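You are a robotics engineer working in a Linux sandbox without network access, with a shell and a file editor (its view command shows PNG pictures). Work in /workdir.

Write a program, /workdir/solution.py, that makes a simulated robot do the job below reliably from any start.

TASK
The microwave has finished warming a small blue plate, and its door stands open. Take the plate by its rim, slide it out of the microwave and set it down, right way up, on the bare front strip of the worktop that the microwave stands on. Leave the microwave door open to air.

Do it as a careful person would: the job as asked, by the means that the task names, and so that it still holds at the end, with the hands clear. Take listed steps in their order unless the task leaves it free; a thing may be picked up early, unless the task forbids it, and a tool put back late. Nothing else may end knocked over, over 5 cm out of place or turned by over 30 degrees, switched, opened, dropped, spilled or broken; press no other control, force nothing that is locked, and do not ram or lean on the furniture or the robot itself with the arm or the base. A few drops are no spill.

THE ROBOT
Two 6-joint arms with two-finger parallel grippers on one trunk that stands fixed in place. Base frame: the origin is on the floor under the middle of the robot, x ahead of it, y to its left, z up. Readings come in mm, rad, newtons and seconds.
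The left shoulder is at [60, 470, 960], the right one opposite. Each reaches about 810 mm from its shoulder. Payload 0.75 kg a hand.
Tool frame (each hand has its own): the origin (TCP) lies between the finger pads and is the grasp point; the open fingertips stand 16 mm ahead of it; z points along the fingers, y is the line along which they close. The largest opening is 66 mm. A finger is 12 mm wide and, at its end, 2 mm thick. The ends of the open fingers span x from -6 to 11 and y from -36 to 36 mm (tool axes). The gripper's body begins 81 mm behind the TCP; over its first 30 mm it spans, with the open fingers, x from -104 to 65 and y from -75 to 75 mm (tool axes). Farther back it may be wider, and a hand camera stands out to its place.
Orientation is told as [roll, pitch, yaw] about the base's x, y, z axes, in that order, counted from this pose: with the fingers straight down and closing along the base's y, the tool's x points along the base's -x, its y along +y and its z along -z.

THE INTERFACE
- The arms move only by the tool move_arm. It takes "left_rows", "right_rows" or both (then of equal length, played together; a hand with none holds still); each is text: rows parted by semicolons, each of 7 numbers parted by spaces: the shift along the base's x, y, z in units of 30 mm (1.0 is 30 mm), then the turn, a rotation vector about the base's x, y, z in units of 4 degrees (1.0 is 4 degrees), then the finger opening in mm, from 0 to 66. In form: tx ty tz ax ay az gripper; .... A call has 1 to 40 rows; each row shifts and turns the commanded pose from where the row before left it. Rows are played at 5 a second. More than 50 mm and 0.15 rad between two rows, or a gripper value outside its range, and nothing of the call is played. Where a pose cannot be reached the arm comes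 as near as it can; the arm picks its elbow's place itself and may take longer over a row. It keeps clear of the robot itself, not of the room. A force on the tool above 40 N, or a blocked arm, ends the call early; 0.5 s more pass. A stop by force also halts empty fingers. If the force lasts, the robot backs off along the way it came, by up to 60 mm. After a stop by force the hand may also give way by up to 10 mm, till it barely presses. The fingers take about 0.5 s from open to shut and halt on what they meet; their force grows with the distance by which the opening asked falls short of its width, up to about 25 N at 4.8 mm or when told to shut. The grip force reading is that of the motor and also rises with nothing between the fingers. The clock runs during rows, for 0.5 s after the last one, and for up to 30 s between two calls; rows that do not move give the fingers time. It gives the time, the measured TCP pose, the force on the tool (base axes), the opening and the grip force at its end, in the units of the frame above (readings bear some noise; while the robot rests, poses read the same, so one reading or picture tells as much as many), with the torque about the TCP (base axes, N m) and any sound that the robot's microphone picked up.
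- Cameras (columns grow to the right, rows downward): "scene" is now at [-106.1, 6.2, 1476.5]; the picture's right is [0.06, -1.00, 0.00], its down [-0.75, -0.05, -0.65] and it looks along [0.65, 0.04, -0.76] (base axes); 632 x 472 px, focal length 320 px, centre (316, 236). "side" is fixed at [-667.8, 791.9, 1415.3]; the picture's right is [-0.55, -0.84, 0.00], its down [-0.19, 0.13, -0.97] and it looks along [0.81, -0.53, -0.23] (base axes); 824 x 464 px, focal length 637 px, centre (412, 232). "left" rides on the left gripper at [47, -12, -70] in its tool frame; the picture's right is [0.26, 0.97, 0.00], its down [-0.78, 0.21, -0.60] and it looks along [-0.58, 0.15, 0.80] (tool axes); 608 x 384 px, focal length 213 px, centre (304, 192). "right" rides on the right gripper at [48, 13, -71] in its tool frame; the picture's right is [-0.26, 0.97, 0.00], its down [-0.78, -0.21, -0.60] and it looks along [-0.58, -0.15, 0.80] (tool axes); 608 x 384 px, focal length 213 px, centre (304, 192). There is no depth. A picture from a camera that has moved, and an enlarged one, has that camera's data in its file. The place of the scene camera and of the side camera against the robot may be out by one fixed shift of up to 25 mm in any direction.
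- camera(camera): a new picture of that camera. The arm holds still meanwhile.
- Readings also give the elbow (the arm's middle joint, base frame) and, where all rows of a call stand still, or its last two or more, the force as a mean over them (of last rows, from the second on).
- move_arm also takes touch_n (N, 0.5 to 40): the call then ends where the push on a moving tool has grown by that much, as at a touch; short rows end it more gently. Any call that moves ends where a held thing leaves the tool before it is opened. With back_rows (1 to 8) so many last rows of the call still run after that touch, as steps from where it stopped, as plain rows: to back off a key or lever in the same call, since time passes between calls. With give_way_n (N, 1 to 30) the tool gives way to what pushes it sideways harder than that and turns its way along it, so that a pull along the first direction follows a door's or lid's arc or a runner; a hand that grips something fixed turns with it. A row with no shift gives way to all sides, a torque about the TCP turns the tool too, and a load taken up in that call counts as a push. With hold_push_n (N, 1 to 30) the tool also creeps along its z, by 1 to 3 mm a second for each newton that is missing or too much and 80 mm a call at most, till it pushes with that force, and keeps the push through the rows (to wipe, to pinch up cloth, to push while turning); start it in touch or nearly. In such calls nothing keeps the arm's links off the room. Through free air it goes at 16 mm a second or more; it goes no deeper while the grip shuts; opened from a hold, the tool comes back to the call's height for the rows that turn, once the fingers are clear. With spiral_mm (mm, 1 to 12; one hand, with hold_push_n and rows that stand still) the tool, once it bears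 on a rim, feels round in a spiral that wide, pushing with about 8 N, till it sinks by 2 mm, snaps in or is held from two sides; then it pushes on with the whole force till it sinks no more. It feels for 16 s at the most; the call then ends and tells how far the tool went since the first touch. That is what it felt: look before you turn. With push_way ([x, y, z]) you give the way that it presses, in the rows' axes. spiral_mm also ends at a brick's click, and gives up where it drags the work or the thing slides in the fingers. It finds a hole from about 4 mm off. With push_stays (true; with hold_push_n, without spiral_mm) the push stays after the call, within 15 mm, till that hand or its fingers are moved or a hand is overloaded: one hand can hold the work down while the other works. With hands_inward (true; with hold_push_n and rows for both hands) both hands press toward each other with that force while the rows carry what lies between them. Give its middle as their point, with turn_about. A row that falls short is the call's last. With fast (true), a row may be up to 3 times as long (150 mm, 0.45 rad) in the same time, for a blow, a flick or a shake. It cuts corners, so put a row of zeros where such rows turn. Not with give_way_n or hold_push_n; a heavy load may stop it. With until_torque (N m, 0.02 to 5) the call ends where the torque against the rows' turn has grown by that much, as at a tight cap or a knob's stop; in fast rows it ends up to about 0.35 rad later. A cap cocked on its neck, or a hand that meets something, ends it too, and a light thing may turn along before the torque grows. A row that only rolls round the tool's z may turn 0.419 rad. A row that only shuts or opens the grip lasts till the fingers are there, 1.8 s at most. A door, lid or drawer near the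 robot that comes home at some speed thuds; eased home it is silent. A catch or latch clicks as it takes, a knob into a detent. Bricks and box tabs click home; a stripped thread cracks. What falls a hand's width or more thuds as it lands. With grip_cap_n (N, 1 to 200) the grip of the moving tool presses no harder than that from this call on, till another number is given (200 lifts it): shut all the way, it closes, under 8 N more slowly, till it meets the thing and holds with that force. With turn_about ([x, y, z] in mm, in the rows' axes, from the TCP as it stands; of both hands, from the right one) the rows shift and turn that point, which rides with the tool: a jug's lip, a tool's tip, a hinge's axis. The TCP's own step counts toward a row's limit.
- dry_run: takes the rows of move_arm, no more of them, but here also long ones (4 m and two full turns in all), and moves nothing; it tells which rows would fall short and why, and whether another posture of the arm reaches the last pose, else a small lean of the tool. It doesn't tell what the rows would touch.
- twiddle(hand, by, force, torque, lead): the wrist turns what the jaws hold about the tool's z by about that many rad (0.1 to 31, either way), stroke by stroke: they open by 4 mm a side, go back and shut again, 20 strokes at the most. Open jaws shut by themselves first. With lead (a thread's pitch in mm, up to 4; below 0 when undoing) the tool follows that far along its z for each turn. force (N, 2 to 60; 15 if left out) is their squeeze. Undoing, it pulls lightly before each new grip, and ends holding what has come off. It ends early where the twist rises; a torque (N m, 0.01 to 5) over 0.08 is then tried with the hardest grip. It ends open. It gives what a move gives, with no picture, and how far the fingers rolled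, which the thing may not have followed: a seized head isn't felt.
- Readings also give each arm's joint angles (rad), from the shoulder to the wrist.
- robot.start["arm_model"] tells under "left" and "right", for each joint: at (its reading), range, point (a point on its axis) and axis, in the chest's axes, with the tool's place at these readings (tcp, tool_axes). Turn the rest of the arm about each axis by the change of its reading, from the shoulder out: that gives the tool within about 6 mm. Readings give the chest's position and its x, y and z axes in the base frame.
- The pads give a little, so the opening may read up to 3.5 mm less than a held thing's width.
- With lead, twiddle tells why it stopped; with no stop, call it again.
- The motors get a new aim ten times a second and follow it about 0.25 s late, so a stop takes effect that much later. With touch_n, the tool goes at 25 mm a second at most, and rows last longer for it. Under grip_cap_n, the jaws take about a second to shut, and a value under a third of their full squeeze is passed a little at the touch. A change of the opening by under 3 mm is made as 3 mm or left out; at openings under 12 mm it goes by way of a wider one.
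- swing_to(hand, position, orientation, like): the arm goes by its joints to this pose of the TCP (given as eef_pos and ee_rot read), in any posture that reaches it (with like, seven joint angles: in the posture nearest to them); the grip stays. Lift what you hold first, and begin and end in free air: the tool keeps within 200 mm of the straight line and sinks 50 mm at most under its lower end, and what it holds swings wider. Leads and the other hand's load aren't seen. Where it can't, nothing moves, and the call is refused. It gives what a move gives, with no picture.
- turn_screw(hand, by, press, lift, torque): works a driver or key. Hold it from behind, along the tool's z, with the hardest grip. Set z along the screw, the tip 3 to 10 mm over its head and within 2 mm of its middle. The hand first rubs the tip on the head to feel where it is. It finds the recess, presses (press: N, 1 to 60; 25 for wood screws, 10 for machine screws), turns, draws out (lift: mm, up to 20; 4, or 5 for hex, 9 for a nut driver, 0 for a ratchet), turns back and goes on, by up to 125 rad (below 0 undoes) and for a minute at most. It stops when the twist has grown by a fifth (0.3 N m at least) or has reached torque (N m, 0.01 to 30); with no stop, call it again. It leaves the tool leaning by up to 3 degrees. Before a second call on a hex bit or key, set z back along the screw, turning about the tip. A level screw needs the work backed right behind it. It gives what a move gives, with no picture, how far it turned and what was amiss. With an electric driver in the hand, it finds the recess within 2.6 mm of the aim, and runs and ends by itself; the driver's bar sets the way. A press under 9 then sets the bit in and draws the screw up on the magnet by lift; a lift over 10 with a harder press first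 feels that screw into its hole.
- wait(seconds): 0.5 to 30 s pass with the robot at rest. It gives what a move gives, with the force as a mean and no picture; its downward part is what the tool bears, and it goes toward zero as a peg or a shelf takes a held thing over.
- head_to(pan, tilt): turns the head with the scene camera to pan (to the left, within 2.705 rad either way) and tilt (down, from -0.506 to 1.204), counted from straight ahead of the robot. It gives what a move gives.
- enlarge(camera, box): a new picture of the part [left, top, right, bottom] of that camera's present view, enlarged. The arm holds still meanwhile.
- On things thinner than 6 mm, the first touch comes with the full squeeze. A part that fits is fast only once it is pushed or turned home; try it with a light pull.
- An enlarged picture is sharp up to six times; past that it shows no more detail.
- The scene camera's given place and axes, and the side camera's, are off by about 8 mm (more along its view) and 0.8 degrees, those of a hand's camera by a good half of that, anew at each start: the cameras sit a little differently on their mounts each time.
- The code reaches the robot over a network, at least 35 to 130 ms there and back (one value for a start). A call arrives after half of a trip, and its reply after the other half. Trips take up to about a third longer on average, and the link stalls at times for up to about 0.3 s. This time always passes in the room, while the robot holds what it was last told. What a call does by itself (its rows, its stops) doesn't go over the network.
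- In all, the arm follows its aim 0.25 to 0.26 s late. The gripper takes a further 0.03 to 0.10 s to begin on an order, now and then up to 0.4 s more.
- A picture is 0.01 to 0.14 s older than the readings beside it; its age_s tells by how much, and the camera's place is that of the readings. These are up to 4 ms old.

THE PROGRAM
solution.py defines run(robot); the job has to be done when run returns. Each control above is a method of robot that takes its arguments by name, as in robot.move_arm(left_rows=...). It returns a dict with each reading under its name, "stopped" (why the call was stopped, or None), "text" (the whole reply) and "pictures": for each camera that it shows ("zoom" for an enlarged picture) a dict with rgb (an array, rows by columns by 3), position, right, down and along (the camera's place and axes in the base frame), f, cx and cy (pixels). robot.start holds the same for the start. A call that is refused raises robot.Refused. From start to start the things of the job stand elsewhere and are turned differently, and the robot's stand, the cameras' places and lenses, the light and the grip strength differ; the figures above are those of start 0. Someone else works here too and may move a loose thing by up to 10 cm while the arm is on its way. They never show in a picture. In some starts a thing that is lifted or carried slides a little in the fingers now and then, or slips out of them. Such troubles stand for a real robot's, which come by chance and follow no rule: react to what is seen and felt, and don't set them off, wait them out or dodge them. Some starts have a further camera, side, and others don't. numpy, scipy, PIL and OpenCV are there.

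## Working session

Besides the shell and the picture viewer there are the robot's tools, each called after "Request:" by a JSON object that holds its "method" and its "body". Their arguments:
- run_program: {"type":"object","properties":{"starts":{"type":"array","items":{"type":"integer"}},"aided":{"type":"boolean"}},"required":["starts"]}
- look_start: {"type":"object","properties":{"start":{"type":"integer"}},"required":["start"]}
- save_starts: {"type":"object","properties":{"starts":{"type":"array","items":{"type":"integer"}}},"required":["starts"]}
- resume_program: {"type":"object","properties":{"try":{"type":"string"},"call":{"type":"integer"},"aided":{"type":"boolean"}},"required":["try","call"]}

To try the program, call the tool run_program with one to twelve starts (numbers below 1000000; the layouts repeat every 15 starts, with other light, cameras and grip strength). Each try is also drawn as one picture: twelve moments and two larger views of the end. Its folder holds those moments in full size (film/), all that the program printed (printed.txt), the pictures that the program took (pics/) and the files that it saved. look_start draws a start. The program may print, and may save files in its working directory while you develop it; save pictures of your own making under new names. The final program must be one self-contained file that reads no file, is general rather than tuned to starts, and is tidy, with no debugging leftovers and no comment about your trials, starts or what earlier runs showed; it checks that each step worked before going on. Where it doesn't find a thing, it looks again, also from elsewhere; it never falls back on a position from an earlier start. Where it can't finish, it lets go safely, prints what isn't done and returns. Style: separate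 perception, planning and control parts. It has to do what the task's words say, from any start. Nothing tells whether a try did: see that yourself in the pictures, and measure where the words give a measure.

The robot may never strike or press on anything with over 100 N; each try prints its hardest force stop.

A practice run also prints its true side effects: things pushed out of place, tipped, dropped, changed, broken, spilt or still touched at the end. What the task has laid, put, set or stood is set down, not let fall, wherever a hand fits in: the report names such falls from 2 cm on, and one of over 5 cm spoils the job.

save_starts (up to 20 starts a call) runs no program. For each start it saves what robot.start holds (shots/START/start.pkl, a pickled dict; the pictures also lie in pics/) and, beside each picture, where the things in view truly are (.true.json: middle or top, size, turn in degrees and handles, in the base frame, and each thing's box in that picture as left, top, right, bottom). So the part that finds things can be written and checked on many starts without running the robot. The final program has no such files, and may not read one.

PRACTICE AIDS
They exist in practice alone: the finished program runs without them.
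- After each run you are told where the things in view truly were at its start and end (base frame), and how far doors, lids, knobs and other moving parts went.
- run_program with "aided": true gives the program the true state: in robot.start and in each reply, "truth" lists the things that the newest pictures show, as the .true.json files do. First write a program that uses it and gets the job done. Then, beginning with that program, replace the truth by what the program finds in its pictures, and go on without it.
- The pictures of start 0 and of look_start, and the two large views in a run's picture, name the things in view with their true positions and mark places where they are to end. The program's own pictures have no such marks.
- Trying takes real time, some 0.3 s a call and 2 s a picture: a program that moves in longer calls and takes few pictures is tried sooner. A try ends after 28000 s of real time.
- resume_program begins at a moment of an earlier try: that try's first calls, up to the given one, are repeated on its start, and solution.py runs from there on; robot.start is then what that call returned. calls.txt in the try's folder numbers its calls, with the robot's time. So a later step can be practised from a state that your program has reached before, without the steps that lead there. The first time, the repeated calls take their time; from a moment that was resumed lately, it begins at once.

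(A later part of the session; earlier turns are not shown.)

Request:
{"method": "run_program", "body": {"starts": [500,501,502,503,504,505,506,507,508,509,510,511]}}

```text
start 500: the program ran to its end; ended at 55 s after 50 calls; force stops 0; side effects: none; picture: runs/050_start500/film.png
truly, at the start (base frame, mm): side plate middle [717.0, 456.0, 964.0], turned -62.0 degrees; left worktop top [480.0, -550.0, 900.0], turned -90.0 degrees; microwave door middle [348.0, 652.0, 1051.0], turned to 100.0 degrees (shut 0.0, open 100.0); sponge middle [450.0, 750.0, 916.0]; soda maker head middle [490.0, -190.0, 1221.0], slid to 0.5 (shut 0.0, open 78.0); soda bottle middle [481.0, -190.0, 1010.0], turned -90.0 degrees; slice of bread middle [500.0, 15.0, 921.0]; soda maker middle [531.0, -190.0, 1085.0], turned -90.0 degrees; bread board middle [501.0, 15.0, 907.0], turned -90.0 degrees; soda maker gas button middle [593.0, -190.0, 1273.0], slid to -0.0 (shut 0.0, open 3.0); milk jug middle [470.0, -420.0, 950.0], turned -90.0 degrees; microwave time dial middle [523.0, 202.0, 1057.0], turned to 0.0 degrees (shut 0.0, open 330.0); microwave start button middle [532.0, 180.0, 949.0], slid to -0.0 (shut 0.0, open 2.0)
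truly, at the end (base frame, mm): side plate middle [446.0, 458.0, 912.0], turned -52.0 degrees; microwave door middle [348.0, 652.0, 1051.0], turned to 100.0 degrees (shut 0.0, open 100.0); soda maker head middle [490.0, -190.0, 1221.0], slid to 0.5 (shut 0.0, open 78.0); soda bottle middle [481.0, -190.0, 1010.0], turned -90.0 degrees; microwave time dial middle [523.0, 202.0, 1057.0], turned to 0.0 degrees (shut 0.0, open 330.0); microwave stop button middle [532.0, 224.0, 949.0], slid to -0.0 (shut 0.0, open 2.0); microwave start button middle [532.0, 180.0, 949.0], slid to -0.0 (shut 0.0, open 2.0); slice of bread middle [500.0, 15.0, 921.0]; soda maker middle [531.0, -190.0, 1085.0], turned -90.0 degrees; bread board middle [501.0, 15.0, 907.0], turned -90.0 degrees; china cupboard drawer middle [560.0, 317.0, 761.0], slid to 0.0 (shut 0.0, open 414.0); soda maker gas button middle [593.0, -190.0, 1273.0], slid to -0.0 (shut 0.0, open 3.0); sponge middle [450.0, 750.0, 916.0]; microwave turntable middle [728.0, 438.0, 948.0], turned to -0.1 degrees (shut 0.0, open 90.0); milk jug middle [470.0, -420.0, 950.0], turned -90.0 degrees
truly, parts that move: microwave door turns from 0 (shut) to 100 (open) degrees: 100 at the start, 100 to 100 on the way, 100 at the end; soda maker head slides from 0 (shut) to 78 (open) mm: 0.5 at the start, 0.5 to 0.5 on the way, 0.5 at the end; soda maker gas button slides from 0 (shut) to 3 (open) mm: -0 at the start, -0 to -0 on the way, -0 at the end; microwave time dial turns from 0 (shut) to 330 (open) degrees: 0 at the start, 0 to 0 on the way, 0 at the end; microwave start button slides from 0 (shut) to 2 (open) mm: -0 at the start, -0 to -0 on the way, -0 at the end; microwave stop button slides from 0 (shut) to 2 (open) mm: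 -0 at the start, -0 to -0 on the way, -0 at the end; microwave turntable turns from 0 (shut) to 90 (open) degrees: 0 at the start, -0.1 to 0 on the way, -0.1 at the end; china cupboard drawer slides from 0 (shut) to 414 (open) mm: 0 at the start, 0 to 0 on the way, 0 at the end
Done: setting the plate on the worktop.
Done: taking the hand clear.

start 501: the program ran to its end; ended at 56 s after 49 calls; force stops 0; side effects: none; picture: runs/050_start501/film.png
truly, at the start (base frame, mm): side plate middle [768.0, 373.0, 964.0], turned -61.0 degrees; left worktop top [530.0, -600.0, 900.0], turned -90.0 degrees; soda maker head middle [499.0, -204.0, 1221.0], slid to 0.5 (shut 0.0, open 78.0); soda bottle middle [490.0, -204.0, 1010.0], turned -90.0 degrees; microwave time dial middle [573.0, 152.0, 1057.0], turned to 0.0 degrees (shut 0.0, open 330.0); slice of bread middle [509.0, 1.0, 921.0]; bread board middle [510.0, 1.0, 907.0], turned -90.0 degrees; microwave start button middle [582.0, 130.0, 949.0], slid to -0.0 (shut 0.0, open 2.0); soda maker middle [540.0, -204.0, 1085.0], turned -90.0 degrees; microwave stop button middle [582.0, 174.0, 949.0], slid to -0.0 (shut 0.0, open 2.0); soda maker gas button middle [602.0, -204.0, 1273.0], slid to -0.0 (shut 0.0, open 3.0); toaster cancel button middle [675.0, 26.0, 938.0], slid to -0.0 (shut 0.0, open 2.0); toaster browning dial middle [672.0, -34.0, 938.0], turned to 100.0 degrees (shut 0.0, open 250.0)
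truly, at the end (base frame, mm): side plate middle [495.0, 376.0, 912.0], turned -55.0 degrees; left worktop top [530.0, -600.0, 900.0], turned -90.0 degrees; microwave door middle [398.0, 602.0, 1051.0], turned to 100.0 degrees (shut 0.0, open 100.0); soda maker head middle [499.0, -204.0, 1221.0], slid to 0.5 (shut 0.0, open 78.0); soda bottle middle [490.0, -204.0, 1010.0], turned -90.0 degrees; microwave time dial middle [573.0, 152.0, 1057.0], turned to 0.0 degrees (shut 0.0, open 330.0); microwave stop button middle [582.0, 174.0, 949.0], slid to -0.0 (shut 0.0, open 2.0); microwave start button middle [582.0, 130.0, 949.0], slid to -0.0 (shut 0.0, open 2.0); soda maker middle [540.0, -204.0, 1085.0], turned -90.0 degrees; slice of bread middle [509.0, 1.0, 921.0]; bread board middle [510.0, 1.0, 907.0], turned -90.0 degrees; china cupboard drawer middle [610.0, 267.0, 761.0], slid to 0.0 (shut 0.0, open 414.0); sponge middle [500.0, 700.0, 916.0]; soda maker gas button middle [602.0, -204.0, 1273.0], slid to -0.0 (shut 0.0, open 3.0); microwave turntable middle [779.0, 388.0, 948.0], turned to 0.0 degrees (shut 0.0, open 90.0)
truly, parts that move: soda maker head slides from 0 (shut) to 78 (open) mm: 0.5 at the start, 0.5 to 0.5 on the way, 0.5 at the end; microwave time dial turns from 0 (shut) to 330 (open) degrees: 0 at the start, 0 to 0 on the way, 0 at the end; microwave start button slides from 0 (shut) to 2 (open) mm: -0 at the start, -0 to -0 on the way, -0 at the end; microwave stop button slides from 0 (shut) to 2 (open) mm: -0 at the start, -0 to -0 on the way, -0 at the end; soda maker gas button slides from 0 (shut) to 3 (open) mm: -0 at the start, -0 to -0 on the way, -0 at the end; toaster cancel button slides from 0 (shut) to 2 (open) mm: -0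 at the start, -0 to -0 on the way, -0 at the end; toaster browning dial turns from 0 (shut) to 250 (open) degrees: 100 at the start, 100 to 100 on the way, 100 at the end; microwave door turns from 0 (shut) to 100 (open) degrees: 100 at the start, 100 to 100 on the way, 100 at the end
Done: setting the plate on the worktop.
Done: taking the hand clear.

start 502: the program ran to its end; ended at 79 s after 84 calls; force stops 0; side effects: none; picture: runs/050_start502/film.png
truly, at the start (base frame, mm): side plate middle [668.0, 499.0, 964.0], turned -90.0 degrees; left worktop top [430.0, -500.0, 900.0], turned -90.0 degrees; microwave door middle [298.0, 702.0, 1051.0], turned to 100.0 degrees (shut 0.0, open 100.0); soda maker head middle [399.0, -228.0, 1221.0], slid to 0.5 (shut 0.0, open 78.0); soda bottle middle [390.0, -228.0, 1010.0], turned -90.0 degrees; soda maker middle [440.0, -228.0, 1085.0], turned -90.0 degrees; slice of bread middle [409.0, -23.0, 921.0]; bread board middle [410.0, -23.0, 907.0], turned -90.0 degrees; soda maker gas button middle [502.0, -228.0, 1273.0], slid to -0.0 (shut 0.0, open 3.0); milk jug middle [420.0, -370.0, 950.0], turned -90.0 degrees; sponge middle [400.0, 800.0, 916.0]; toaster browning dial middle [572.0, -58.0, 938.0], turned to 100.0 degrees (shut 0.0, open 250.0); toaster cancel button middle [575.0, 2.0, 938.0], slid to -0.0 (shut 0.0, open 2.0); microwave time dial middle [473.0, 251.0, 1057.0], turned to 0.0 degrees (shut 0.0, open 330.0); toaster lever middle [681.0, -28.0, 1026.0], slid to -0.0 (shut 0.0, open 76.0)
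truly, at the end (base frame, mm): side plate middle [395.0, 448.0, 912.0], turned -77.0 degrees; left worktop top [430.0, -500.0, 900.0], turned -90.0 degrees; soda maker head middle [399.0, -228.0, 1221.0], slid to 0.5 (shut 0.0, open 78.0); soda bottle middle [390.0, -228.0, 1010.0], turned -90.0 degrees; microwave time dial middle [473.0, 251.0, 1057.0], turned to 0.0 degrees (shut 0.0, open 330.0); microwave stop button middle [482.0, 273.0, 949.0], slid to -0.0 (shut 0.0, open 2.0); soda maker middle [440.0, -228.0, 1085.0], turned -90.0 degrees; microwave start button middle [482.0, 229.0, 949.0], slid to -0.0 (shut 0.0, open 2.0); slice of bread middle [409.0, -23.0, 921.0]; bread board middle [410.0, -23.0, 907.0], turned -90.0 degrees; soda maker gas button middle [502.0, -228.0, 1273.0], slid to -0.0 (shut 0.0, open 3.0); microwave door middle [298.0, 702.0, 1051.0], turned to 100.0 degrees (shut 0.0, open 100.0); milk jug middle [420.0, -370.0, 950.0], turned -90.0 degrees; china cupboard drawer middle [510.0, 367.0, 761.0], slid to 0.0 (shut 0.0, open 414.0); toaster browning dial middle [572.0, -58.0, 938.0], turned to 100.0 degrees (shut 0.0, open 250.0); toaster cancel button middle [575.0, 2.0, 938.0], slid to -0.0 (shut 0.0, open 2.0)
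truly, parts that move: microwave door turns from 0 (shut) to 100 (open) degrees: 100 at the start, 100 to 100 on the way, 100 at the end; soda maker head slides from 0 (shut) to 78 (open) mm: 0.5 at the start, 0.5 to 0.5 on the way, 0.5 at the end; soda maker gas button slides from 0 (shut) to 3 (open) mm: -0 at the start, -0 to -0 on the way, -0 at the end; toaster browning dial turns from 0 (shut) to 250 (open) degrees: 100 at the start, 100 to 100 on the way, 100 at the end; toaster cancel button slides from 0 (shut) to 2 (open) mm: -0 at the start, -0 to -0 on the way, -0 at the end; microwave time dial turns from 0 (shut) to 330 (open) degrees: 0 at the start, 0 to 0 on the way, 0 at the end; toaster lever slides from 0 (shut) to 76 (open) mm: -0 at the start, -0 to -0 on the way, -0 at the end; microwave stop button slides from 0 (shut) to 2 (open) mm: -0 at the start, -0 to -0 on the way, -0 at the end
Setback: the plate slid in the fingers
Done: setting the plate on the worktop.
Done: taking the hand clear.

start 503: the program ran to its end; ended at 57 s after 52 calls; force stops 0; side effects: none; picture: runs/050_start503/film.png
truly, at the start (base frame, mm): side plate middle [769.0, 502.0, 964.0], turned -82.0 degrees; left worktop top [530.0, -500.0, 900.0], turned -90.0 degrees; soda maker head middle [527.0, -140.0, 1221.0], slid to 0.5 (shut 0.0, open 78.0); soda bottle middle [518.0, -140.0, 1010.0], turned -90.0 degrees; microwave time dial middle [573.0, 252.0, 1057.0], turned to 0.0 degrees (shut 0.0, open 330.0); slice of bread middle [537.0, 65.0, 921.0]; bread board middle [538.0, 65.0, 907.0], turned -90.0 degrees; soda maker middle [568.0, -140.0, 1085.0], turned -90.0 degrees; microwave start button middle [582.0, 230.0, 949.0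], slid to -0.0 (shut 0.0, open 2.0); soda maker gas button middle [630.0, -140.0, 1273.0], slid to -0.0 (shut 0.0, open 3.0); microwave stop button middle [582.0, 274.0, 949.0], slid to -0.0 (shut 0.0, open 2.0); milk jug middle [520.0, -370.0, 950.0], turned -90.0 degrees
truly, at the end (base frame, mm): side plate middle [505.0, 506.0, 912.0], turned -85.0 degrees; left worktop top [530.0, -500.0, 900.0], turned -90.0 degrees; microwave door middle [398.0, 702.0, 1051.0], turned to 100.0 degrees (shut 0.0, open 100.0); soda maker head middle [527.0, -140.0, 1221.0], slid to 0.5 (shut 0.0, open 78.0); soda bottle middle [518.0, -140.0, 1010.0], turned -90.0 degrees; microwave time dial middle [573.0, 252.0, 1057.0], turned to 0.0 degrees (shut 0.0, open 330.0); microwave stop button middle [582.0, 274.0, 949.0], slid to -0.0 (shut 0.0, open 2.0); microwave start button middle [582.0, 230.0, 949.0], slid to -0.0 (shut 0.0, open 2.0); sponge middle [500.0, 800.0, 916.0]; soda maker middle [568.0, -140.0, 1085.0], turned -90.0 degrees; slice of bread middle [537.0, 65.0, 921.0]; china cupboard drawer middle [610.0, 367.0, 761.0], slid to 0.0 (shut 0.0, open 414.0); bread board middle [538.0, 65.0, 907.0], turned -90.0 degrees; soda maker gas button middle [630.0, -140.0, 1273.0], slid to -0.0 (shut 0.0, open 3.0); milk jug middle [520.0, -370.0, 950.0], turned -90.0 degrees; microwave turntable middle [779.0, 488.0, 948.0], turned to -0.0 degrees (shut 0.0, open 90.0)
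truly, parts that move: soda maker head slides from 0 (shut) to 78 (open) mm: 0.5 at the start, 0.5 to 0.5 on the way, 0.5 at the end; microwave time dial turns from 0 (shut) to 330 (open) degrees: 0 at the start, 0 to 0 on the way, 0 at the end; microwave start button slides from 0 (shut) to 2 (open) mm: -0 at the start, -0 to -0 on the way, -0 at the end; soda maker gas button slides from 0 (shut) to 3 (open) mm: -0 at the start, -0 to -0 on the way, -0 at the end; microwave stop button slides from 0 (shut) to 2 (open) mm: -0 at the start, -0 to -0 on the way, -0 at the end; microwave door turns from 0 (shut) to 100 (open) degrees: 100 at the start, 100 to 100 on the way, 100 at the end; microwave turntable turns from 0 (shut) to 90 (open) degrees: -0 at the start, -0 to -0 on the way, -0 at the end; china cupboard drawer slides from 0 (shut) to 414 (open) mm: 0 at the start, 0 to 0 on the way, 0 at the end
Done: setting the plate on the worktop.
Done: taking the hand clear.

start 504: the program ran to its end; ended at 57 s after 50 calls; force stops 0; side effects: none; picture: runs/050_start504/film.png
truly, at the start (base frame, mm): side plate middle [760.0, 509.0, 964.0], turned 6.0 degrees; left worktop top [530.0, -500.0, 900.0], turned -90.0 degrees; microwave door middle [398.0, 701.0, 1051.0], turned to 100.0 degrees (shut 0.0, open 100.0); soda maker head middle [499.0, -202.0, 1221.0], slid to 0.5 (shut 0.0, open 78.0); soda bottle middle [490.0, -202.0, 1010.0], turned -90.0 degrees; slice of bread middle [509.0, 3.0, 921.0]; bread board middle [510.0, 3.0, 907.0], turned -90.0 degrees; soda maker middle [540.0, -202.0, 1085.0], turned -90.0 degrees; sponge middle [500.0, 800.0, 916.0]; soda maker gas button middle [602.0, -202.0, 1273.0], slid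 to -0.0 (shut 0.0, open 3.0); milk jug middle [520.0, -370.0, 950.0], turned -90.0 degrees; toaster browning dial middle [672.0, -32.0, 938.0], turned to 100.0 degrees (shut 0.0, open 250.0)
truly, at the end (base frame, mm): side plate middle [495.0, 507.0, 912.0], turned 9.0 degrees; left worktop top [530.0, -500.0, 900.0], turned -90.0 degrees; microwave door middle [398.0, 701.0, 1051.0], turned to 100.0 degrees (shut 0.0, open 100.0); soda maker head middle [499.0, -202.0, 1221.0], slid to 0.5 (shut 0.0, open 78.0); soda bottle middle [490.0, -202.0, 1010.0], turned -90.0 degrees; microwave time dial middle [573.0, 251.0, 1057.0], turned to 0.0 degrees (shut 0.0, open 330.0); microwave stop button middle [582.0, 273.0, 949.0], slid to -0.0 (shut 0.0, open 2.0); microwave start button middle [582.0, 229.0, 949.0], slid to -0.0 (shut 0.0, open 2.0); slice of bread middle [509.0, 3.0, 921.0]; bread board middle [510.0, 3.0, 907.0], turned -90.0 degrees; soda maker middle [540.0, -202.0, 1085.0], turned -90.0 degrees; china cupboard drawer middle [610.0, 367.0, 761.0], slid to 0.0 (shut 0.0, open 414.0); soda maker gas button middle [602.0, -202.0, 1273.0], slid to -0.0 (shut 0.0, open 3.0); sponge middle [500.0, 800.0, 916.0]; milk jug middle [520.0, -370.0, 950.0], turned -90.0 degrees; microwave turntable middle [779.0, 487.0, 948.0], turned to -0.0 degrees (shut 0.0, open 90.0)
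truly, parts that move: microwave door turns from 0 (shut) to 100 (open) degrees: 100 at the start, 100 to 100 on the way, 100 at the end; soda maker head slides from 0 (shut) to 78 (open) mm: 0.5 at the start, 0.5 to 0.5 on the way, 0.5 at the end; soda maker gas button slides from 0 (shut) to 3 (open) mm: -0 at the start, -0 to -0 on the way, -0 at the end; toaster browning dial turns from 0 (shut) to 250 (open) degrees: 100 at the start, 100 to 100 on the way, 100 at the end; microwave time dial turns from 0 (shut) to 330 (open) degrees: 0 at the start, 0 to 0 on the way, 0 at the end; microwave stop button slides from 0 (shut) to 2 (open) mm: -0 at the start, -0 to -0 on the way, -0 at the end; microwave start button slides from 0 (shut) to 2 (open) mm: -0 at the start, -0 to -0 on the way, -0 at the end; microwave turntable turns from 0 (shut) to 90 (open) degrees: 0 at the start, 0 to 0 on the way, -0 at the end
Done: setting the plate on the worktop.
Done: taking the hand clear.

start 505: the program ran to its end; ended at 74 s after 75 calls; force stops 0; side effects: none; picture: runs/050_start505/film.png
truly, at the start (base frame, mm): side plate middle [716.0, 375.0, 964.0], turned 96.0 degrees; left worktop top [480.0, -650.0, 900.0], turned -90.0 degrees; soda maker head middle [449.0, -348.0, 1221.0], slid to 0.5 (shut 0.0, open 78.0); soda bottle middle [440.0, -348.0, 1010.0], turned -90.0 degrees; microwave time dial middle [523.0, 101.0, 1057.0], turned to 0.0 degrees (shut 0.0, open 330.0); slice of bread middle [459.0, -143.0, 921.0]; bread board middle [460.0, -143.0, 907.0], turned -90.0 degrees; soda maker middle [490.0, -348.0, 1085.0], turned -90.0 degrees; microwave start button middle [532.0, 79.0, 949.0], slid to -0.0 (shut 0.0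, open 2.0); microwave stop button middle [532.0, 124.0, 949.0], slid to -0.0 (shut 0.0, open 2.0); soda maker gas button middle [552.0, -348.0, 1273.0], slid to -0.0 (shut 0.0, open 3.0); milk jug middle [470.0, -520.0, 950.0], turned -90.0 degrees; toaster browning dial middle [622.0, -178.0, 938.0], turned to 100.0 degrees (shut 0.0, open 250.0); toaster cancel button middle [625.0, -118.0, 938.0], slid to -0.0 (shut 0.0, open 2.0)
truly, at the end (base frame, mm): side plate middle [442.0, 355.0, 912.0], turned 95.0 degrees; left worktop top [480.0, -650.0, 900.0], turned -90.0 degrees; microwave door middle [348.0, 552.0, 1051.0], turned to 100.0 degrees (shut 0.0, open 100.0); soda maker head middle [449.0, -348.0, 1221.0], slid to 0.5 (shut 0.0, open 78.0); soda bottle middle [440.0, -348.0, 1010.0], turned -90.0 degrees; slice of bread middle [459.0, -143.0, 921.0]; bread board middle [460.0, -143.0, 907.0], turned -90.0 degrees; soda maker middle [490.0, -348.0, 1085.0], turned -90.0 degrees; microwave time dial middle [523.0, 101.0, 1057.0], turned to 0.0 degrees (shut 0.0, open 330.0); microwave stop button middle [532.0, 124.0, 949.0], slid to -0.0 (shut 0.0, open 2.0); sponge middle [450.0, 650.0, 916.0]; microwave start button middle [532.0, 79.0, 949.0], slid to -0.0 (shut 0.0, open 2.0); china cupboard drawer middle [560.0, 217.0, 761.0], slid to 0.0 (shut 0.0, open 414.0); milk jug middle [470.0, -520.0, 950.0], turned -90.0 degrees; toaster browning dial middle [622.0, -178.0, 938.0], turned to 100.0 degrees (shut 0.0, open 250.0); toaster cancel button middle [625.0, -118.0, 938.0], slid to -0.0 (shut 0.0, open 2.0)
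truly, parts that move: soda maker head slides from 0 (shut) to 78 (open) mm: 0.5 at the start, 0.5 to 0.5 on the way, 0.5 at the end; microwave time dial turns from 0 (shut) to 330 (open) degrees: 0 at the start, 0 to 0 on the way, 0 at the end; microwave start button slides from 0 (shut) to 2 (open) mm: -0 at the start, -0 to -0 on the way, -0 at the end; microwave stop button slides from 0 (shut) to 2 (open) mm: -0 at the start, -0 to -0 on the way, -0 at the end; soda maker gas button slides from 0 (shut) to 3 (open) mm: -0 at the start, -0 to -0 on the way, -0 at the end; toaster browning dial turns from 0 (shut) to 250 (open) degrees: 100 at the start, 100 to 100 on the way, 100 at the end; toaster cancel button slides from 0 (shut) to 2 (open) mm: -0 at the start, -0 to -0 on the way, -0 at the end; microwave door turns from 0 (shut) to 100 (open) degrees: 100 at the start, 100 to 100 on the way, 100 at the end
Setback: the plate slid in the fingers
Done: setting the plate on the worktop.
Done: taking the hand clear.

start 506: the program ran to its end; ended at 58 s after 56 calls; force stops 0; side effects: none; picture: runs/050_start506/film.png
truly, at the start (base frame, mm): side plate middle [675.0, 394.0, 964.0], turned -27.0 degrees; left worktop top [430.0, -600.0, 900.0], turned -90.0 degrees; microwave door middle [298.0, 602.0, 1051.0], turned to 100.0 degrees (shut 0.0, open 100.0); soda maker head middle [399.0, -314.0, 1219.0], slid to 2.2 (shut 0.0, open 78.0); soda bottle middle [390.0, -314.0, 1010.0], turned -90.0 degrees; soda maker middle [440.0, -314.0, 1085.0], turned -90.0 degrees; slice of bread middle [409.0, -109.0, 921.0]; sponge middle [400.0, 700.0, 916.0]; bread board middle [410.0, -109.0, 907.0], turned -90.0 degrees;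 soda maker gas button middle [502.0, -314.0, 1273.0], slid to -0.0 (shut 0.0, open 3.0); toaster browning dial middle [571.0, -144.0, 938.0], turned to 100.0 degrees (shut 0.0, open 250.0); toaster cancel button middle [575.0, -84.0, 938.0], slid to -0.0 (shut 0.0, open 2.0); milk jug middle [420.0, -470.0, 950.0], turned -90.0 degrees; microwave time dial middle [473.0, 151.0, 1057.0], turned to 0.0 degrees (shut 0.0, open 330.0); toaster lever middle [681.0, -114.0, 1026.0], slid to -0.0 (shut 0.0, open 76.0); microwave start button middle [482.0, 129.0, 949.0], slid to -0.0 (shut 0.0, open 2.0)
truly, at the end (base frame, mm): side plate middle [399.0, 396.0, 912.0], turned -15.0 degrees; left worktop top [430.0, -600.0, 900.0], turned -90.0 degrees; soda maker head middle [399.0, -314.0, 1219.0], slid to 2.2 (shut 0.0, open 78.0); soda bottle middle [390.0, -314.0, 1010.0], turned -90.0 degrees; soda maker middle [440.0, -314.0, 1085.0], turned -90.0 degrees; slice of bread middle [409.0, -109.0, 921.0]; microwave door middle [298.0, 602.0, 1051.0], turned to 100.0 degrees (shut 0.0, open 100.0); bread board middle [410.0, -109.0, 907.0], turned -90.0 degrees; soda maker gas button middle [502.0, -314.0, 1273.0], slid to -0.0 (shut 0.0, open 3.0); microwave time dial middle [473.0, 151.0, 1057.0], turned to 0.0 degrees (shut 0.0, open 330.0); microwave stop button middle [482.0, 173.0, 949.0], slid to -0.0 (shut 0.0, open 2.0); microwave start button middle [482.0, 129.0, 949.0], slid to -0.0 (shut 0.0, open 2.0); toaster browning dial middle [571.0, -144.0, 938.0], turned to 100.0 degrees (shut 0.0, open 250.0); toaster cancel button middle [575.0, -84.0, 938.0], slid to -0.0 (shut 0.0, open 2.0); milk jug middle [420.0, -470.0, 950.0], turned -90.0 degrees; china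 cupboard drawer middle [510.0, 267.0, 761.0], slid to 0.0 (shut 0.0, open 414.0)
truly, parts that move: microwave door turns from 0 (shut) to 100 (open) degrees: 100 at the start, 100 to 100 on the way, 100 at the end; soda maker head slides from 0 (shut) to 78 (open) mm: 2.2 at the start, 2.2 to 2.2 on the way, 2.2 at the end; soda maker gas button slides from 0 (shut) to 3 (open) mm: -0 at the start, -0 to -0 on the way, -0 at the end; toaster browning dial turns from 0 (shut) to 250 (open) degrees: 100 at the start, 100 to 100 on the way, 100 at the end; toaster cancel button slides from 0 (shut) to 2 (open) mm: -0 at the start, -0 to -0 on the way, -0 at the end; microwave time dial turns from 0 (shut) to 330 (open) degrees: 0 at the start, 0 to 0 on the way, 0 at the end; toaster lever slides from 0 (shut) to 76 (open) mm: -0 at the start, -0 to -0 on the way, -0 at the end; microwave start button slides from 0 (shut) to 2 (open) mm: -0 at the start, -0 to -0 on the way, -0 at the end
Done: setting the plate on the worktop.
Done: taking the hand clear.

start 507: the program ran to its end; ended at 55 s after 51 calls; force stops 0; side effects: none; picture: runs/050_start507/film.png
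truly, at the start (base frame, mm): side plate middle [724.0, 331.0, 964.0], turned 109.0 degrees; left worktop top [480.0, -650.0, 900.0], turned -90.0 degrees; microwave door middle [348.0, 552.0, 1051.0], turned to 100.0 degrees (shut 0.0, open 100.0); soda maker head middle [449.0, -366.0, 1221.0], slid to 0.6 (shut 0.0, open 78.0); soda bottle middle [440.0, -366.0, 1010.0], turned -90.0 degrees; slice of bread middle [459.0, -161.0, 921.0]; bread board middle [460.0, -161.0, 907.0], turned -90.0 degrees; soda maker middle [490.0, -366.0, 1085.0], turned -90.0 degrees; sponge middle [450.0, 650.0, 916.0]; soda maker gas button middle [552.0, -366.0, 1273.0], slid to -0.0 (shut 0.0, open 3.0); toaster browning dial middle [622.0, -196.0, 938.0], turned to 100.0 degrees (shut 0.0, open 250.0); microwave time dial middle [523.0, 101.0, 1057.0], turned to 0.0 degrees (shut 0.0, open 330.0); toaster cancel button middle [625.0, -136.0, 938.0], slid to -0.0 (shut 0.0, open 2.0); milk jug middle [470.0, -520.0, 950.0], turned -90.0 degrees; microwave start button middle [532.0, 79.0, 949.0], slid to -0.0 (shut 0.0, open 2.0); microwave stop button middle [532.0, 124.0, 949.0], slid to -0.0 (shut 0.0, open 2.0)
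truly, at the end (base frame, mm): side plate middle [442.0, 331.0, 912.0], turned 107.0 degrees; left worktop top [480.0, -650.0, 900.0], turned -90.0 degrees; microwave door middle [348.0, 552.0, 1051.0], turned to 100.0 degrees (shut 0.0, open 100.0); soda bottle middle [440.0, -366.0, 1010.0], turned -90.0 degrees; slice of bread middle [459.0, -161.0, 921.0]; bread board middle [460.0, -161.0, 907.0], turned -90.0 degrees; microwave time dial middle [523.0, 101.0, 1057.0], turned to 0.0 degrees (shut 0.0, open 330.0); microwave stop button middle [532.0, 124.0, 949.0], slid to -0.0 (shut 0.0, open 2.0); soda maker middle [490.0, -366.0, 1085.0], turned -90.0 degrees; microwave start button middle [532.0, 79.0, 949.0], slid to -0.0 (shut 0.0, open 2.0); sponge middle [450.0, 650.0, 916.0]; china cupboard drawer middle [560.0, 217.0, 761.0], slid to 0.0 (shut 0.0, open 414.0); toaster browning dial middle [622.0, -196.0, 938.0], turned to 100.0 degrees (shut 0.0, open 250.0); toaster cancel button middle [625.0, -136.0, 938.0], slid to -0.0 (shut 0.0, open 2.0); milk jug middle [470.0, -520.0, 950.0], turned -90.0 degrees; microwave turntable middle [728.0, 337.0, 948.0], turned to -0.0 degrees (shut 0.0, open 90.0)
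truly, parts that move: microwave door turns from 0 (shut) to 100 (open) degrees: 100 at the start, 100 to 100 on the way, 100 at the end; soda maker head slides from 0 (shut) to 78 (open) mm: 0.6 at the start, 0.6 to 0.6 on the way, 0.6 at the end; soda maker gas button slides from 0 (shut) to 3 (open) mm: -0 at the start, -0 to -0 on the way, -0 at the end; toaster browning dial turns from 0 (shut) to 250 (open) degrees: 100 at the start, 100 to 100 on the way, 100 at the end; microwave time dial turns from 0 (shut) to 330 (open) degrees: 0 at the start, 0 to 0 on the way, 0 at the end; toaster cancel button slides from 0 (shut) to 2 (open) mm: -0 at the start, -0 to -0 on the way, -0 at the end; microwave start button slides from 0 (shut) to 2 (open) mm: -0 at the start, -0 to -0 on the way, -0 at the end; microwave stop button slides from 0 (shut) to 2 (open) mm: -0 at the start, -0 to -0 on the way, -0 at the end
Done: setting the plate on the worktop.
Done: taking the hand clear.

start 508: the program ran to its end; ended at 52 s after 46 calls; force stops 0; side effects: none; picture: runs/050_start508/film.png
truly, at the start (base frame, mm): side plate middle [729.0, 416.0, 964.0], turned -175.0 degrees; left worktop top [480.0, -600.0, 900.0], turned -90.0 degrees; soda maker head middle [446.0, -278.0, 1221.0], slid to 0.0 (shut 0.0, open 78.0); soda bottle middle [437.0, -278.0, 1010.0], turned -91.0 degrees; microwave time dial middle [523.0, 152.0, 1057.0], turned to 0.0 degrees (shut 0.0, open 330.0); soda maker middle [487.0, -279.0, 1085.0], turned -91.0 degrees; slice of bread middle [459.0, -75.0, 921.0]; bread board middle [460.0, -75.0, 907.0], turned -90.0 degrees; soda maker gas button middle [549.0, -279.0, 1273.0], slid to -0.0 (shut 0.0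, open 3.0); microwave start button middle [532.0, 130.0, 949.0], slid to -0.0 (shut 0.0, open 2.0); microwave stop button middle [532.0, 174.0, 949.0], slid to -0.0 (shut 0.0, open 2.0); milk jug middle [470.0, -470.0, 950.0], turned -90.0 degrees; toaster browning dial middle [622.0, -110.0, 938.0], turned to 100.0 degrees (shut 0.0, open 250.0); toaster cancel button middle [625.0, -50.0, 938.0], slid to -0.0 (shut 0.0, open 2.0)
truly, at the end (base frame, mm): side plate middle [442.0, 408.0, 912.0], turned -175.0 degrees; left worktop top [480.0, -600.0, 900.0], turned -90.0 degrees; soda maker head middle [446.0, -278.0, 1221.0], slid to 0.0 (shut 0.0, open 78.0); soda bottle middle [437.0, -278.0, 1010.0], turned -91.0 degrees; microwave door middle [348.0, 602.0, 1051.0], turned to 100.0 degrees (shut 0.0, open 100.0); soda maker middle [487.0, -279.0, 1085.0], turned -91.0 degrees; microwave time dial middle [523.0, 152.0, 1057.0], turned to 0.0 degrees (shut 0.0, open 330.0); microwave stop button middle [532.0, 174.0, 949.0], slid to -0.0 (shut 0.0, open 2.0); slice of bread middle [459.0, -75.0, 921.0]; bread board middle [460.0, -75.0, 907.0], turned -90.0 degrees; soda maker gas button middle [549.0, -279.0, 1273.0], slid to -0.0 (shut 0.0, open 3.0); microwave start button middle [532.0, 130.0, 949.0], slid to -0.0 (shut 0.0, open 2.0); milk jug middle [470.0, -470.0, 950.0], turned -90.0 degrees; sponge middle [450.0, 700.0, 916.0]; china cupboard drawer middle [560.0, 267.0, 761.0], slid to 0.0 (shut 0.0, open 414.0); toaster browning dial middle [622.0, -110.0, 938.0], turned to 100.0 degrees (shut 0.0, open 250.0)
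truly, parts that move: soda maker head slides from 0 (shut) to 78 (open) mm: 0 at the start, 0 to 0 on the way, 0 at the end; microwave time dial turns from 0 (shut) to 330 (open) degrees: 0 at the start, 0 to 0 on the way, 0 at the end; soda maker gas button slides from 0 (shut) to 3 (open) mm: -0 at the start, -0 to -0 on the way, -0 at the end; microwave start button slides from 0 (shut) to 2 (open) mm: -0 at the start, -0 to -0 on the way, -0 at the end; microwave stop button slides from 0 (shut) to 2 (open) mm: -0 at the start, -0 to -0 on the way, -0 at the end; toaster browning dial turns from 0 (shut) to 250 (open) degrees: 100 at the start, 100 to 100 on the way, 100 at the end; toaster cancel button slides from 0 (shut) to 2 (open) mm: -0 at the start, -0 to -0 on the way, -0 at the end; microwave door turns from 0 (shut) to 100 (open) degrees: 100 at the start, 100 to 100 on the way, 100 at the end
Done: setting the plate on the worktop.
Done: taking the hand clear.

start 509: the program ran to its end; ended at 50 s after 45 calls; force stops 0; side effects: none; picture: runs/050_start509/film.png
truly, at the start (base frame, mm): side plate middle [711.0, 472.0, 964.0], turned 174.0 degrees; left worktop top [480.0, -550.0, 900.0], turned -90.0 degrees; microwave door middle [348.0, 651.0, 1051.0], turned to 100.0 degrees (shut 0.0, open 100.0); soda maker head middle [480.0, -190.0, 1221.0], slid to 0.5 (shut 0.0, open 78.0); soda bottle middle [471.0, -190.0, 1010.0], turned -90.0 degrees; soda maker middle [521.0, -190.0, 1085.0], turned -90.0 degrees; slice of bread middle [490.0, 15.0, 921.0]; bread board middle [491.0, 15.0, 907.0], turned -90.0 degrees; soda maker gas button middle [583.0, -190.0, 1273.0], slid to -0.0 (shut 0.0, open 3.0);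 sponge middle [450.0, 750.0, 916.0]; milk jug middle [470.0, -420.0, 950.0], turned -90.0 degrees; microwave time dial middle [523.0, 201.0, 1057.0], turned to 0.0 degrees (shut 0.0, open 330.0); microwave start button middle [532.0, 179.0, 949.0], slid to -0.0 (shut 0.0, open 2.0); toaster browning dial middle [653.0, -20.0, 938.0], turned to 100.0 degrees (shut 0.0, open 250.0)
truly, at the end (base frame, mm): side plate middle [439.0, 455.0, 912.0], turned 178.0 degrees; left worktop top [480.0, -550.0, 900.0], turned -90.0 degrees; microwave door middle [348.0, 651.0, 1051.0], turned to 100.0 degrees (shut 0.0, open 100.0); soda maker head middle [480.0, -190.0, 1221.0], slid to 0.5 (shut 0.0, open 78.0); soda bottle middle [471.0, -190.0, 1010.0], turned -90.0 degrees; microwave time dial middle [523.0, 201.0, 1057.0], turned to 0.0 degrees (shut 0.0, open 330.0); microwave stop button middle [532.0, 223.0, 949.0], slid to -0.0 (shut 0.0, open 2.0); soda maker middle [521.0, -190.0, 1085.0], turned -90.0 degrees; microwave start button middle [532.0, 179.0, 949.0], slid to -0.0 (shut 0.0, open 2.0); slice of bread middle [490.0, 15.0, 921.0]; bread board middle [491.0, 15.0, 907.0], turned -90.0 degrees; soda maker gas button middle [583.0, -190.0, 1273.0], slid to -0.0 (shut 0.0, open 3.0); china cupboard drawer middle [560.0, 317.0, 761.0], slid to 0.0 (shut 0.0, open 414.0); sponge middle [450.0, 750.0, 916.0]; milk jug middle [470.0, -420.0, 950.0], turned -90.0 degrees; microwave turntable middle [729.0, 437.0, 948.0], turned to -0.1 degrees (shut 0.0, open 90.0)
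truly, parts that move: microwave door turns from 0 (shut) to 100 (open) degrees: 100 at the start, 100 to 100 on the way, 100 at the end; soda maker head slides from 0 (shut) to 78 (open) mm: 0.5 at the start, 0.5 to 0.5 on the way, 0.5 at the end; soda maker gas button slides from 0 (shut) to 3 (open) mm: -0 at the start, -0 to -0 on the way, -0 at the end; microwave time dial turns from 0 (shut) to 330 (open) degrees: 0 at the start, 0 to 0 on the way, 0 at the end; microwave start button slides from 0 (shut) to 2 (open) mm: -0 at the start, -0 to -0 on the way, -0 at the end; toaster browning dial turns from 0 (shut) to 250 (open) degrees: 100 at the start, 100 to 100 on the way, 100 at the end; microwave stop button slides from 0 (shut) to 2 (open) mm: -0 at the start, -0 to -0 on the way, -0 at the end; microwave turntable turns from 0 (shut) to 90 (open) degrees: 0 at the start, -0.1 to 0 on the way, -0.1 at the end
Done: setting the plate on the worktop.
Done: taking the hand clear.

start 510: the program ran to its end; ended at 55 s after 49 calls; force stops 0; side effects: none; picture: runs/050_start510/film.png
truly, at the start (base frame, mm): side plate middle [718.0, 475.0, 964.0], turned 171.0 degrees; left worktop top [480.0, -550.0, 900.0], turned -90.0 degrees; microwave door middle [348.0, 651.0, 1051.0], turned to 100.0 degrees (shut 0.0, open 100.0); soda maker head middle [449.0, -290.0, 1217.0], slid to 4.0 (shut 0.0, open 78.0); soda bottle middle [440.0, -290.0, 1010.0], turned -90.0 degrees; soda maker middle [490.0, -290.0, 1085.0], turned -90.0 degrees; slice of bread middle [459.0, -85.0, 921.0]; bread board middle [460.0, -85.0, 907.0], turned -90.0 degrees; soda maker gas button middle [552.0, -290.0, 1273.0], slid to -0.0 (shut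 0.0, open 3.0); milk jug middle [470.0, -420.0, 950.0], turned -90.0 degrees; sponge middle [450.0, 750.0, 916.0]; toaster browning dial middle [621.0, -120.0, 938.0], turned to 100.0 degrees (shut 0.0, open 250.0); toaster cancel button middle [625.0, -60.0, 938.0], slid to -0.0 (shut 0.0, open 2.0)
truly, at the end (base frame, mm): side plate middle [444.0, 444.0, 912.0], turned 172.0 degrees; left worktop top [480.0, -550.0, 900.0], turned -90.0 degrees; soda maker head middle [449.0, -290.0, 1217.0], slid to 4.0 (shut 0.0, open 78.0); soda bottle middle [440.0, -290.0, 1010.0], turned -90.0 degrees; microwave door middle [348.0, 651.0, 1051.0], turned to 100.0 degrees (shut 0.0, open 100.0); soda maker middle [490.0, -290.0, 1085.0], turned -90.0 degrees; slice of bread middle [459.0, -85.0, 921.0]; microwave time dial middle [523.0, 201.0, 1057.0], turned to 0.0 degrees (shut 0.0, open 330.0); microwave stop button middle [532.0, 223.0, 949.0], slid to -0.0 (shut 0.0, open 2.0); bread board middle [460.0, -85.0, 907.0], turned -90.0 degrees; soda maker gas button middle [552.0, -290.0, 1273.0], slid to -0.0 (shut 0.0, open 3.0); microwave start button middle [532.0, 179.0, 949.0], slid to -0.0 (shut 0.0, open 2.0); milk jug middle [470.0, -420.0, 950.0], turned -90.0 degrees; china cupboard drawer middle [560.0, 317.0, 761.0], slid to 0.0 (shut 0.0, open 414.0); toaster browning dial middle [621.0, -120.0, 938.0], turned to 100.0 degrees (shut 0.0, open 250.0); sponge middle [450.0, 750.0, 916.0]
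truly, parts that move: microwave door turns from 0 (shut) to 100 (open) degrees: 100 at the start, 100 to 100 on the way, 100 at the end; soda maker head slides from 0 (shut) to 78 (open) mm: 4 at the start, 4 to 4 on the way, 4 at the end; soda maker gas button slides from 0 (shut) to 3 (open) mm: -0 at the start, -0 to -0 on the way, -0 at the end; toaster browning dial turns from 0 (shut) to 250 (open) degrees: 100 at the start, 100 to 100 on the way, 100 at the end; toaster cancel button slides from 0 (shut) to 2 (open) mm: -0 at the start, -0 to -0 on the way, -0 at the end; microwave time dial turns from 0 (shut) to 330 (open) degrees: 0 at the start, 0 to 0 on the way, 0 at the end; microwave stop button slides from 0 (shut) to 2 (open) mm: -0 at the start, -0 to -0 on the way, -0 at the end; microwave start button slides from 0 (shut) to 2 (open) mm: -0 at the start, -0 to -0 on the way, -0 at the end
Done: setting the plate on the worktop.
Done: taking the hand clear.

start 511: the program ran to its end; ended at 55 s after 48 calls; force stops 0; side effects: none; picture: runs/050_start511/film.png
truly, at the start (base frame, mm): side plate middle [727.0, 441.0, 964.0], turned 138.0 degrees; left worktop top [480.0, -550.0, 900.0], turned -90.0 degrees; soda maker head middle [449.0, -236.0, 1221.0], slid to 0.5 (shut 0.0, open 78.0); soda bottle middle [440.0, -236.0, 1010.0], turned -90.0 degrees; microwave time dial middle [523.0, 202.0, 1057.0], turned to 0.0 degrees (shut 0.0, open 330.0); slice of bread middle [459.0, -31.0, 921.0]; bread board middle [460.0, -31.0, 907.0], turned -90.0 degrees; soda maker middle [490.0, -236.0, 1085.0], turned -90.0 degrees; microwave start button middle [532.0, 180.0, 949.0], slid to -0.0 (shut 0.0, open 2.0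); microwave stop button middle [532.0, 224.0, 949.0], slid to -0.0 (shut 0.0, open 2.0); soda maker gas button middle [552.0, -236.0, 1273.0], slid to -0.0 (shut 0.0, open 3.0); milk jug middle [470.0, -420.0, 950.0], turned -90.0 degrees; toaster cancel button middle [625.0, -6.0, 938.0], slid to -0.0 (shut 0.0, open 2.0); toaster browning dial middle [622.0, -66.0, 938.0], turned to 100.0 degrees (shut 0.0, open 250.0)
truly, at the end (base frame, mm): side plate middle [451.0, 446.0, 912.0], turned 145.0 degrees; left worktop top [480.0, -550.0, 900.0], turned -90.0 degrees; soda maker head middle [449.0, -236.0, 1221.0], slid to 0.5 (shut 0.0, open 78.0); microwave door middle [348.0, 652.0, 1051.0], turned to 100.0 degrees (shut 0.0, open 100.0); soda bottle middle [440.0, -236.0, 1010.0], turned -90.0 degrees; microwave time dial middle [523.0, 202.0, 1057.0], turned to 0.0 degrees (shut 0.0, open 330.0); microwave stop button middle [532.0, 224.0, 949.0], slid to -0.0 (shut 0.0, open 2.0); microwave start button middle [532.0, 180.0, 949.0], slid to -0.0 (shut 0.0, open 2.0); slice of bread middle [459.0, -31.0, 921.0]; soda maker middle [490.0, -236.0, 1085.0], turned -90.0 degrees; bread board middle [460.0, -31.0, 907.0], turned -90.0 degrees; soda maker gas button middle [552.0, -236.0, 1273.0], slid to -0.0 (shut 0.0, open 3.0); china cupboard drawer middle [560.0, 317.0, 761.0], slid to 0.0 (shut 0.0, open 414.0); sponge middle [450.0, 750.0, 916.0]; milk jug middle [470.0, -420.0, 950.0], turned -90.0 degrees; microwave turntable middle [728.0, 438.0, 948.0], turned to 0.0 degrees (shut 0.0, open 90.0)
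truly, parts that move: soda maker head slides from 0 (shut) to 78 (open) mm: 0.5 at the start, 0.5 to 0.5 on the way, 0.5 at the end; microwave time dial turns from 0 (shut) to 330 (open) degrees: 0 at the start, 0 to 0 on the way, 0 at the end; microwave start button slides from 0 (shut) to 2 (open) mm: -0 at the start, -0 to -0 on the way, -0 at the end; microwave stop button slides from 0 (shut) to 2 (open) mm: -0 at the start, -0 to -0 on the way, -0 at the end; soda maker gas button slides from 0 (shut) to 3 (open) mm: -0 at the start, -0 to -0 on the way, -0 at the end; toaster cancel button slides from 0 (shut) to 2 (open) mm: -0 at the start, -0 to -0 on the way, -0 at the end; toaster browning dial turns from 0 (shut) to 250 (open) degrees: 100 at the start, 100 to 100 on the way, 100 at the end; microwave door turns from 0 (shut) to 100 (open) degrees: 100 at the start, 100 to 100 on the way, 100 at the end
Done: setting the plate on the worktop.
Done: taking the hand clear.
```

View /workdir/runs/050_start502/film.png

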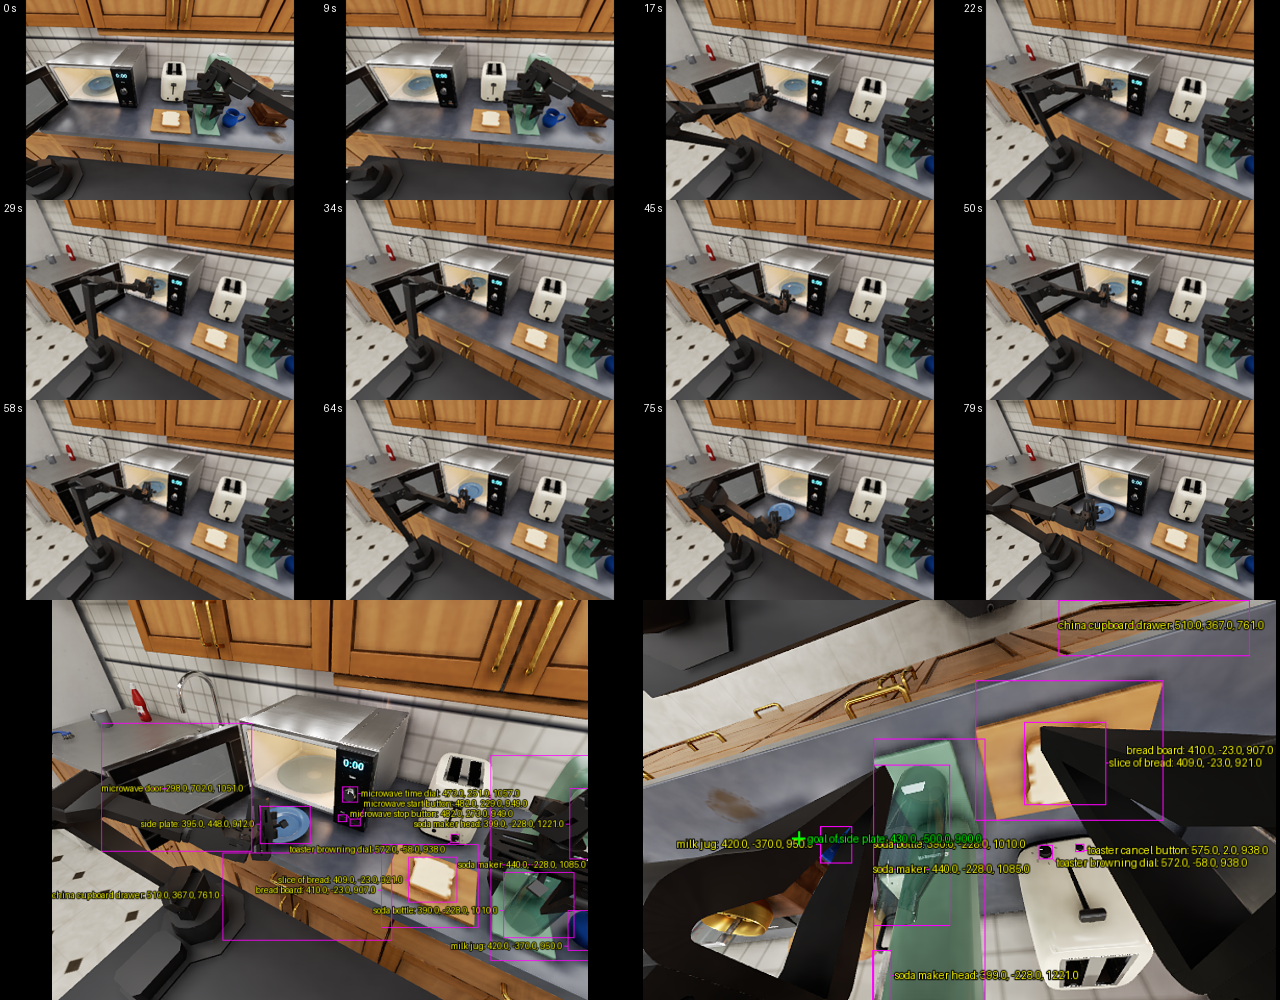

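```bash
cd /workdir && md5sum solution.py runs/050_start511/solution.py && grep -n -i -E "truth|pickle|open\(|start [0-9]|trial|debug" solution.py; echo checked
```

```text
5a5d5944a17a735fa241162fc14f5f97  solution.py
5a5d5944a17a735fa241162fc14f5f97  runs/050_start511/solution.py
checked
```

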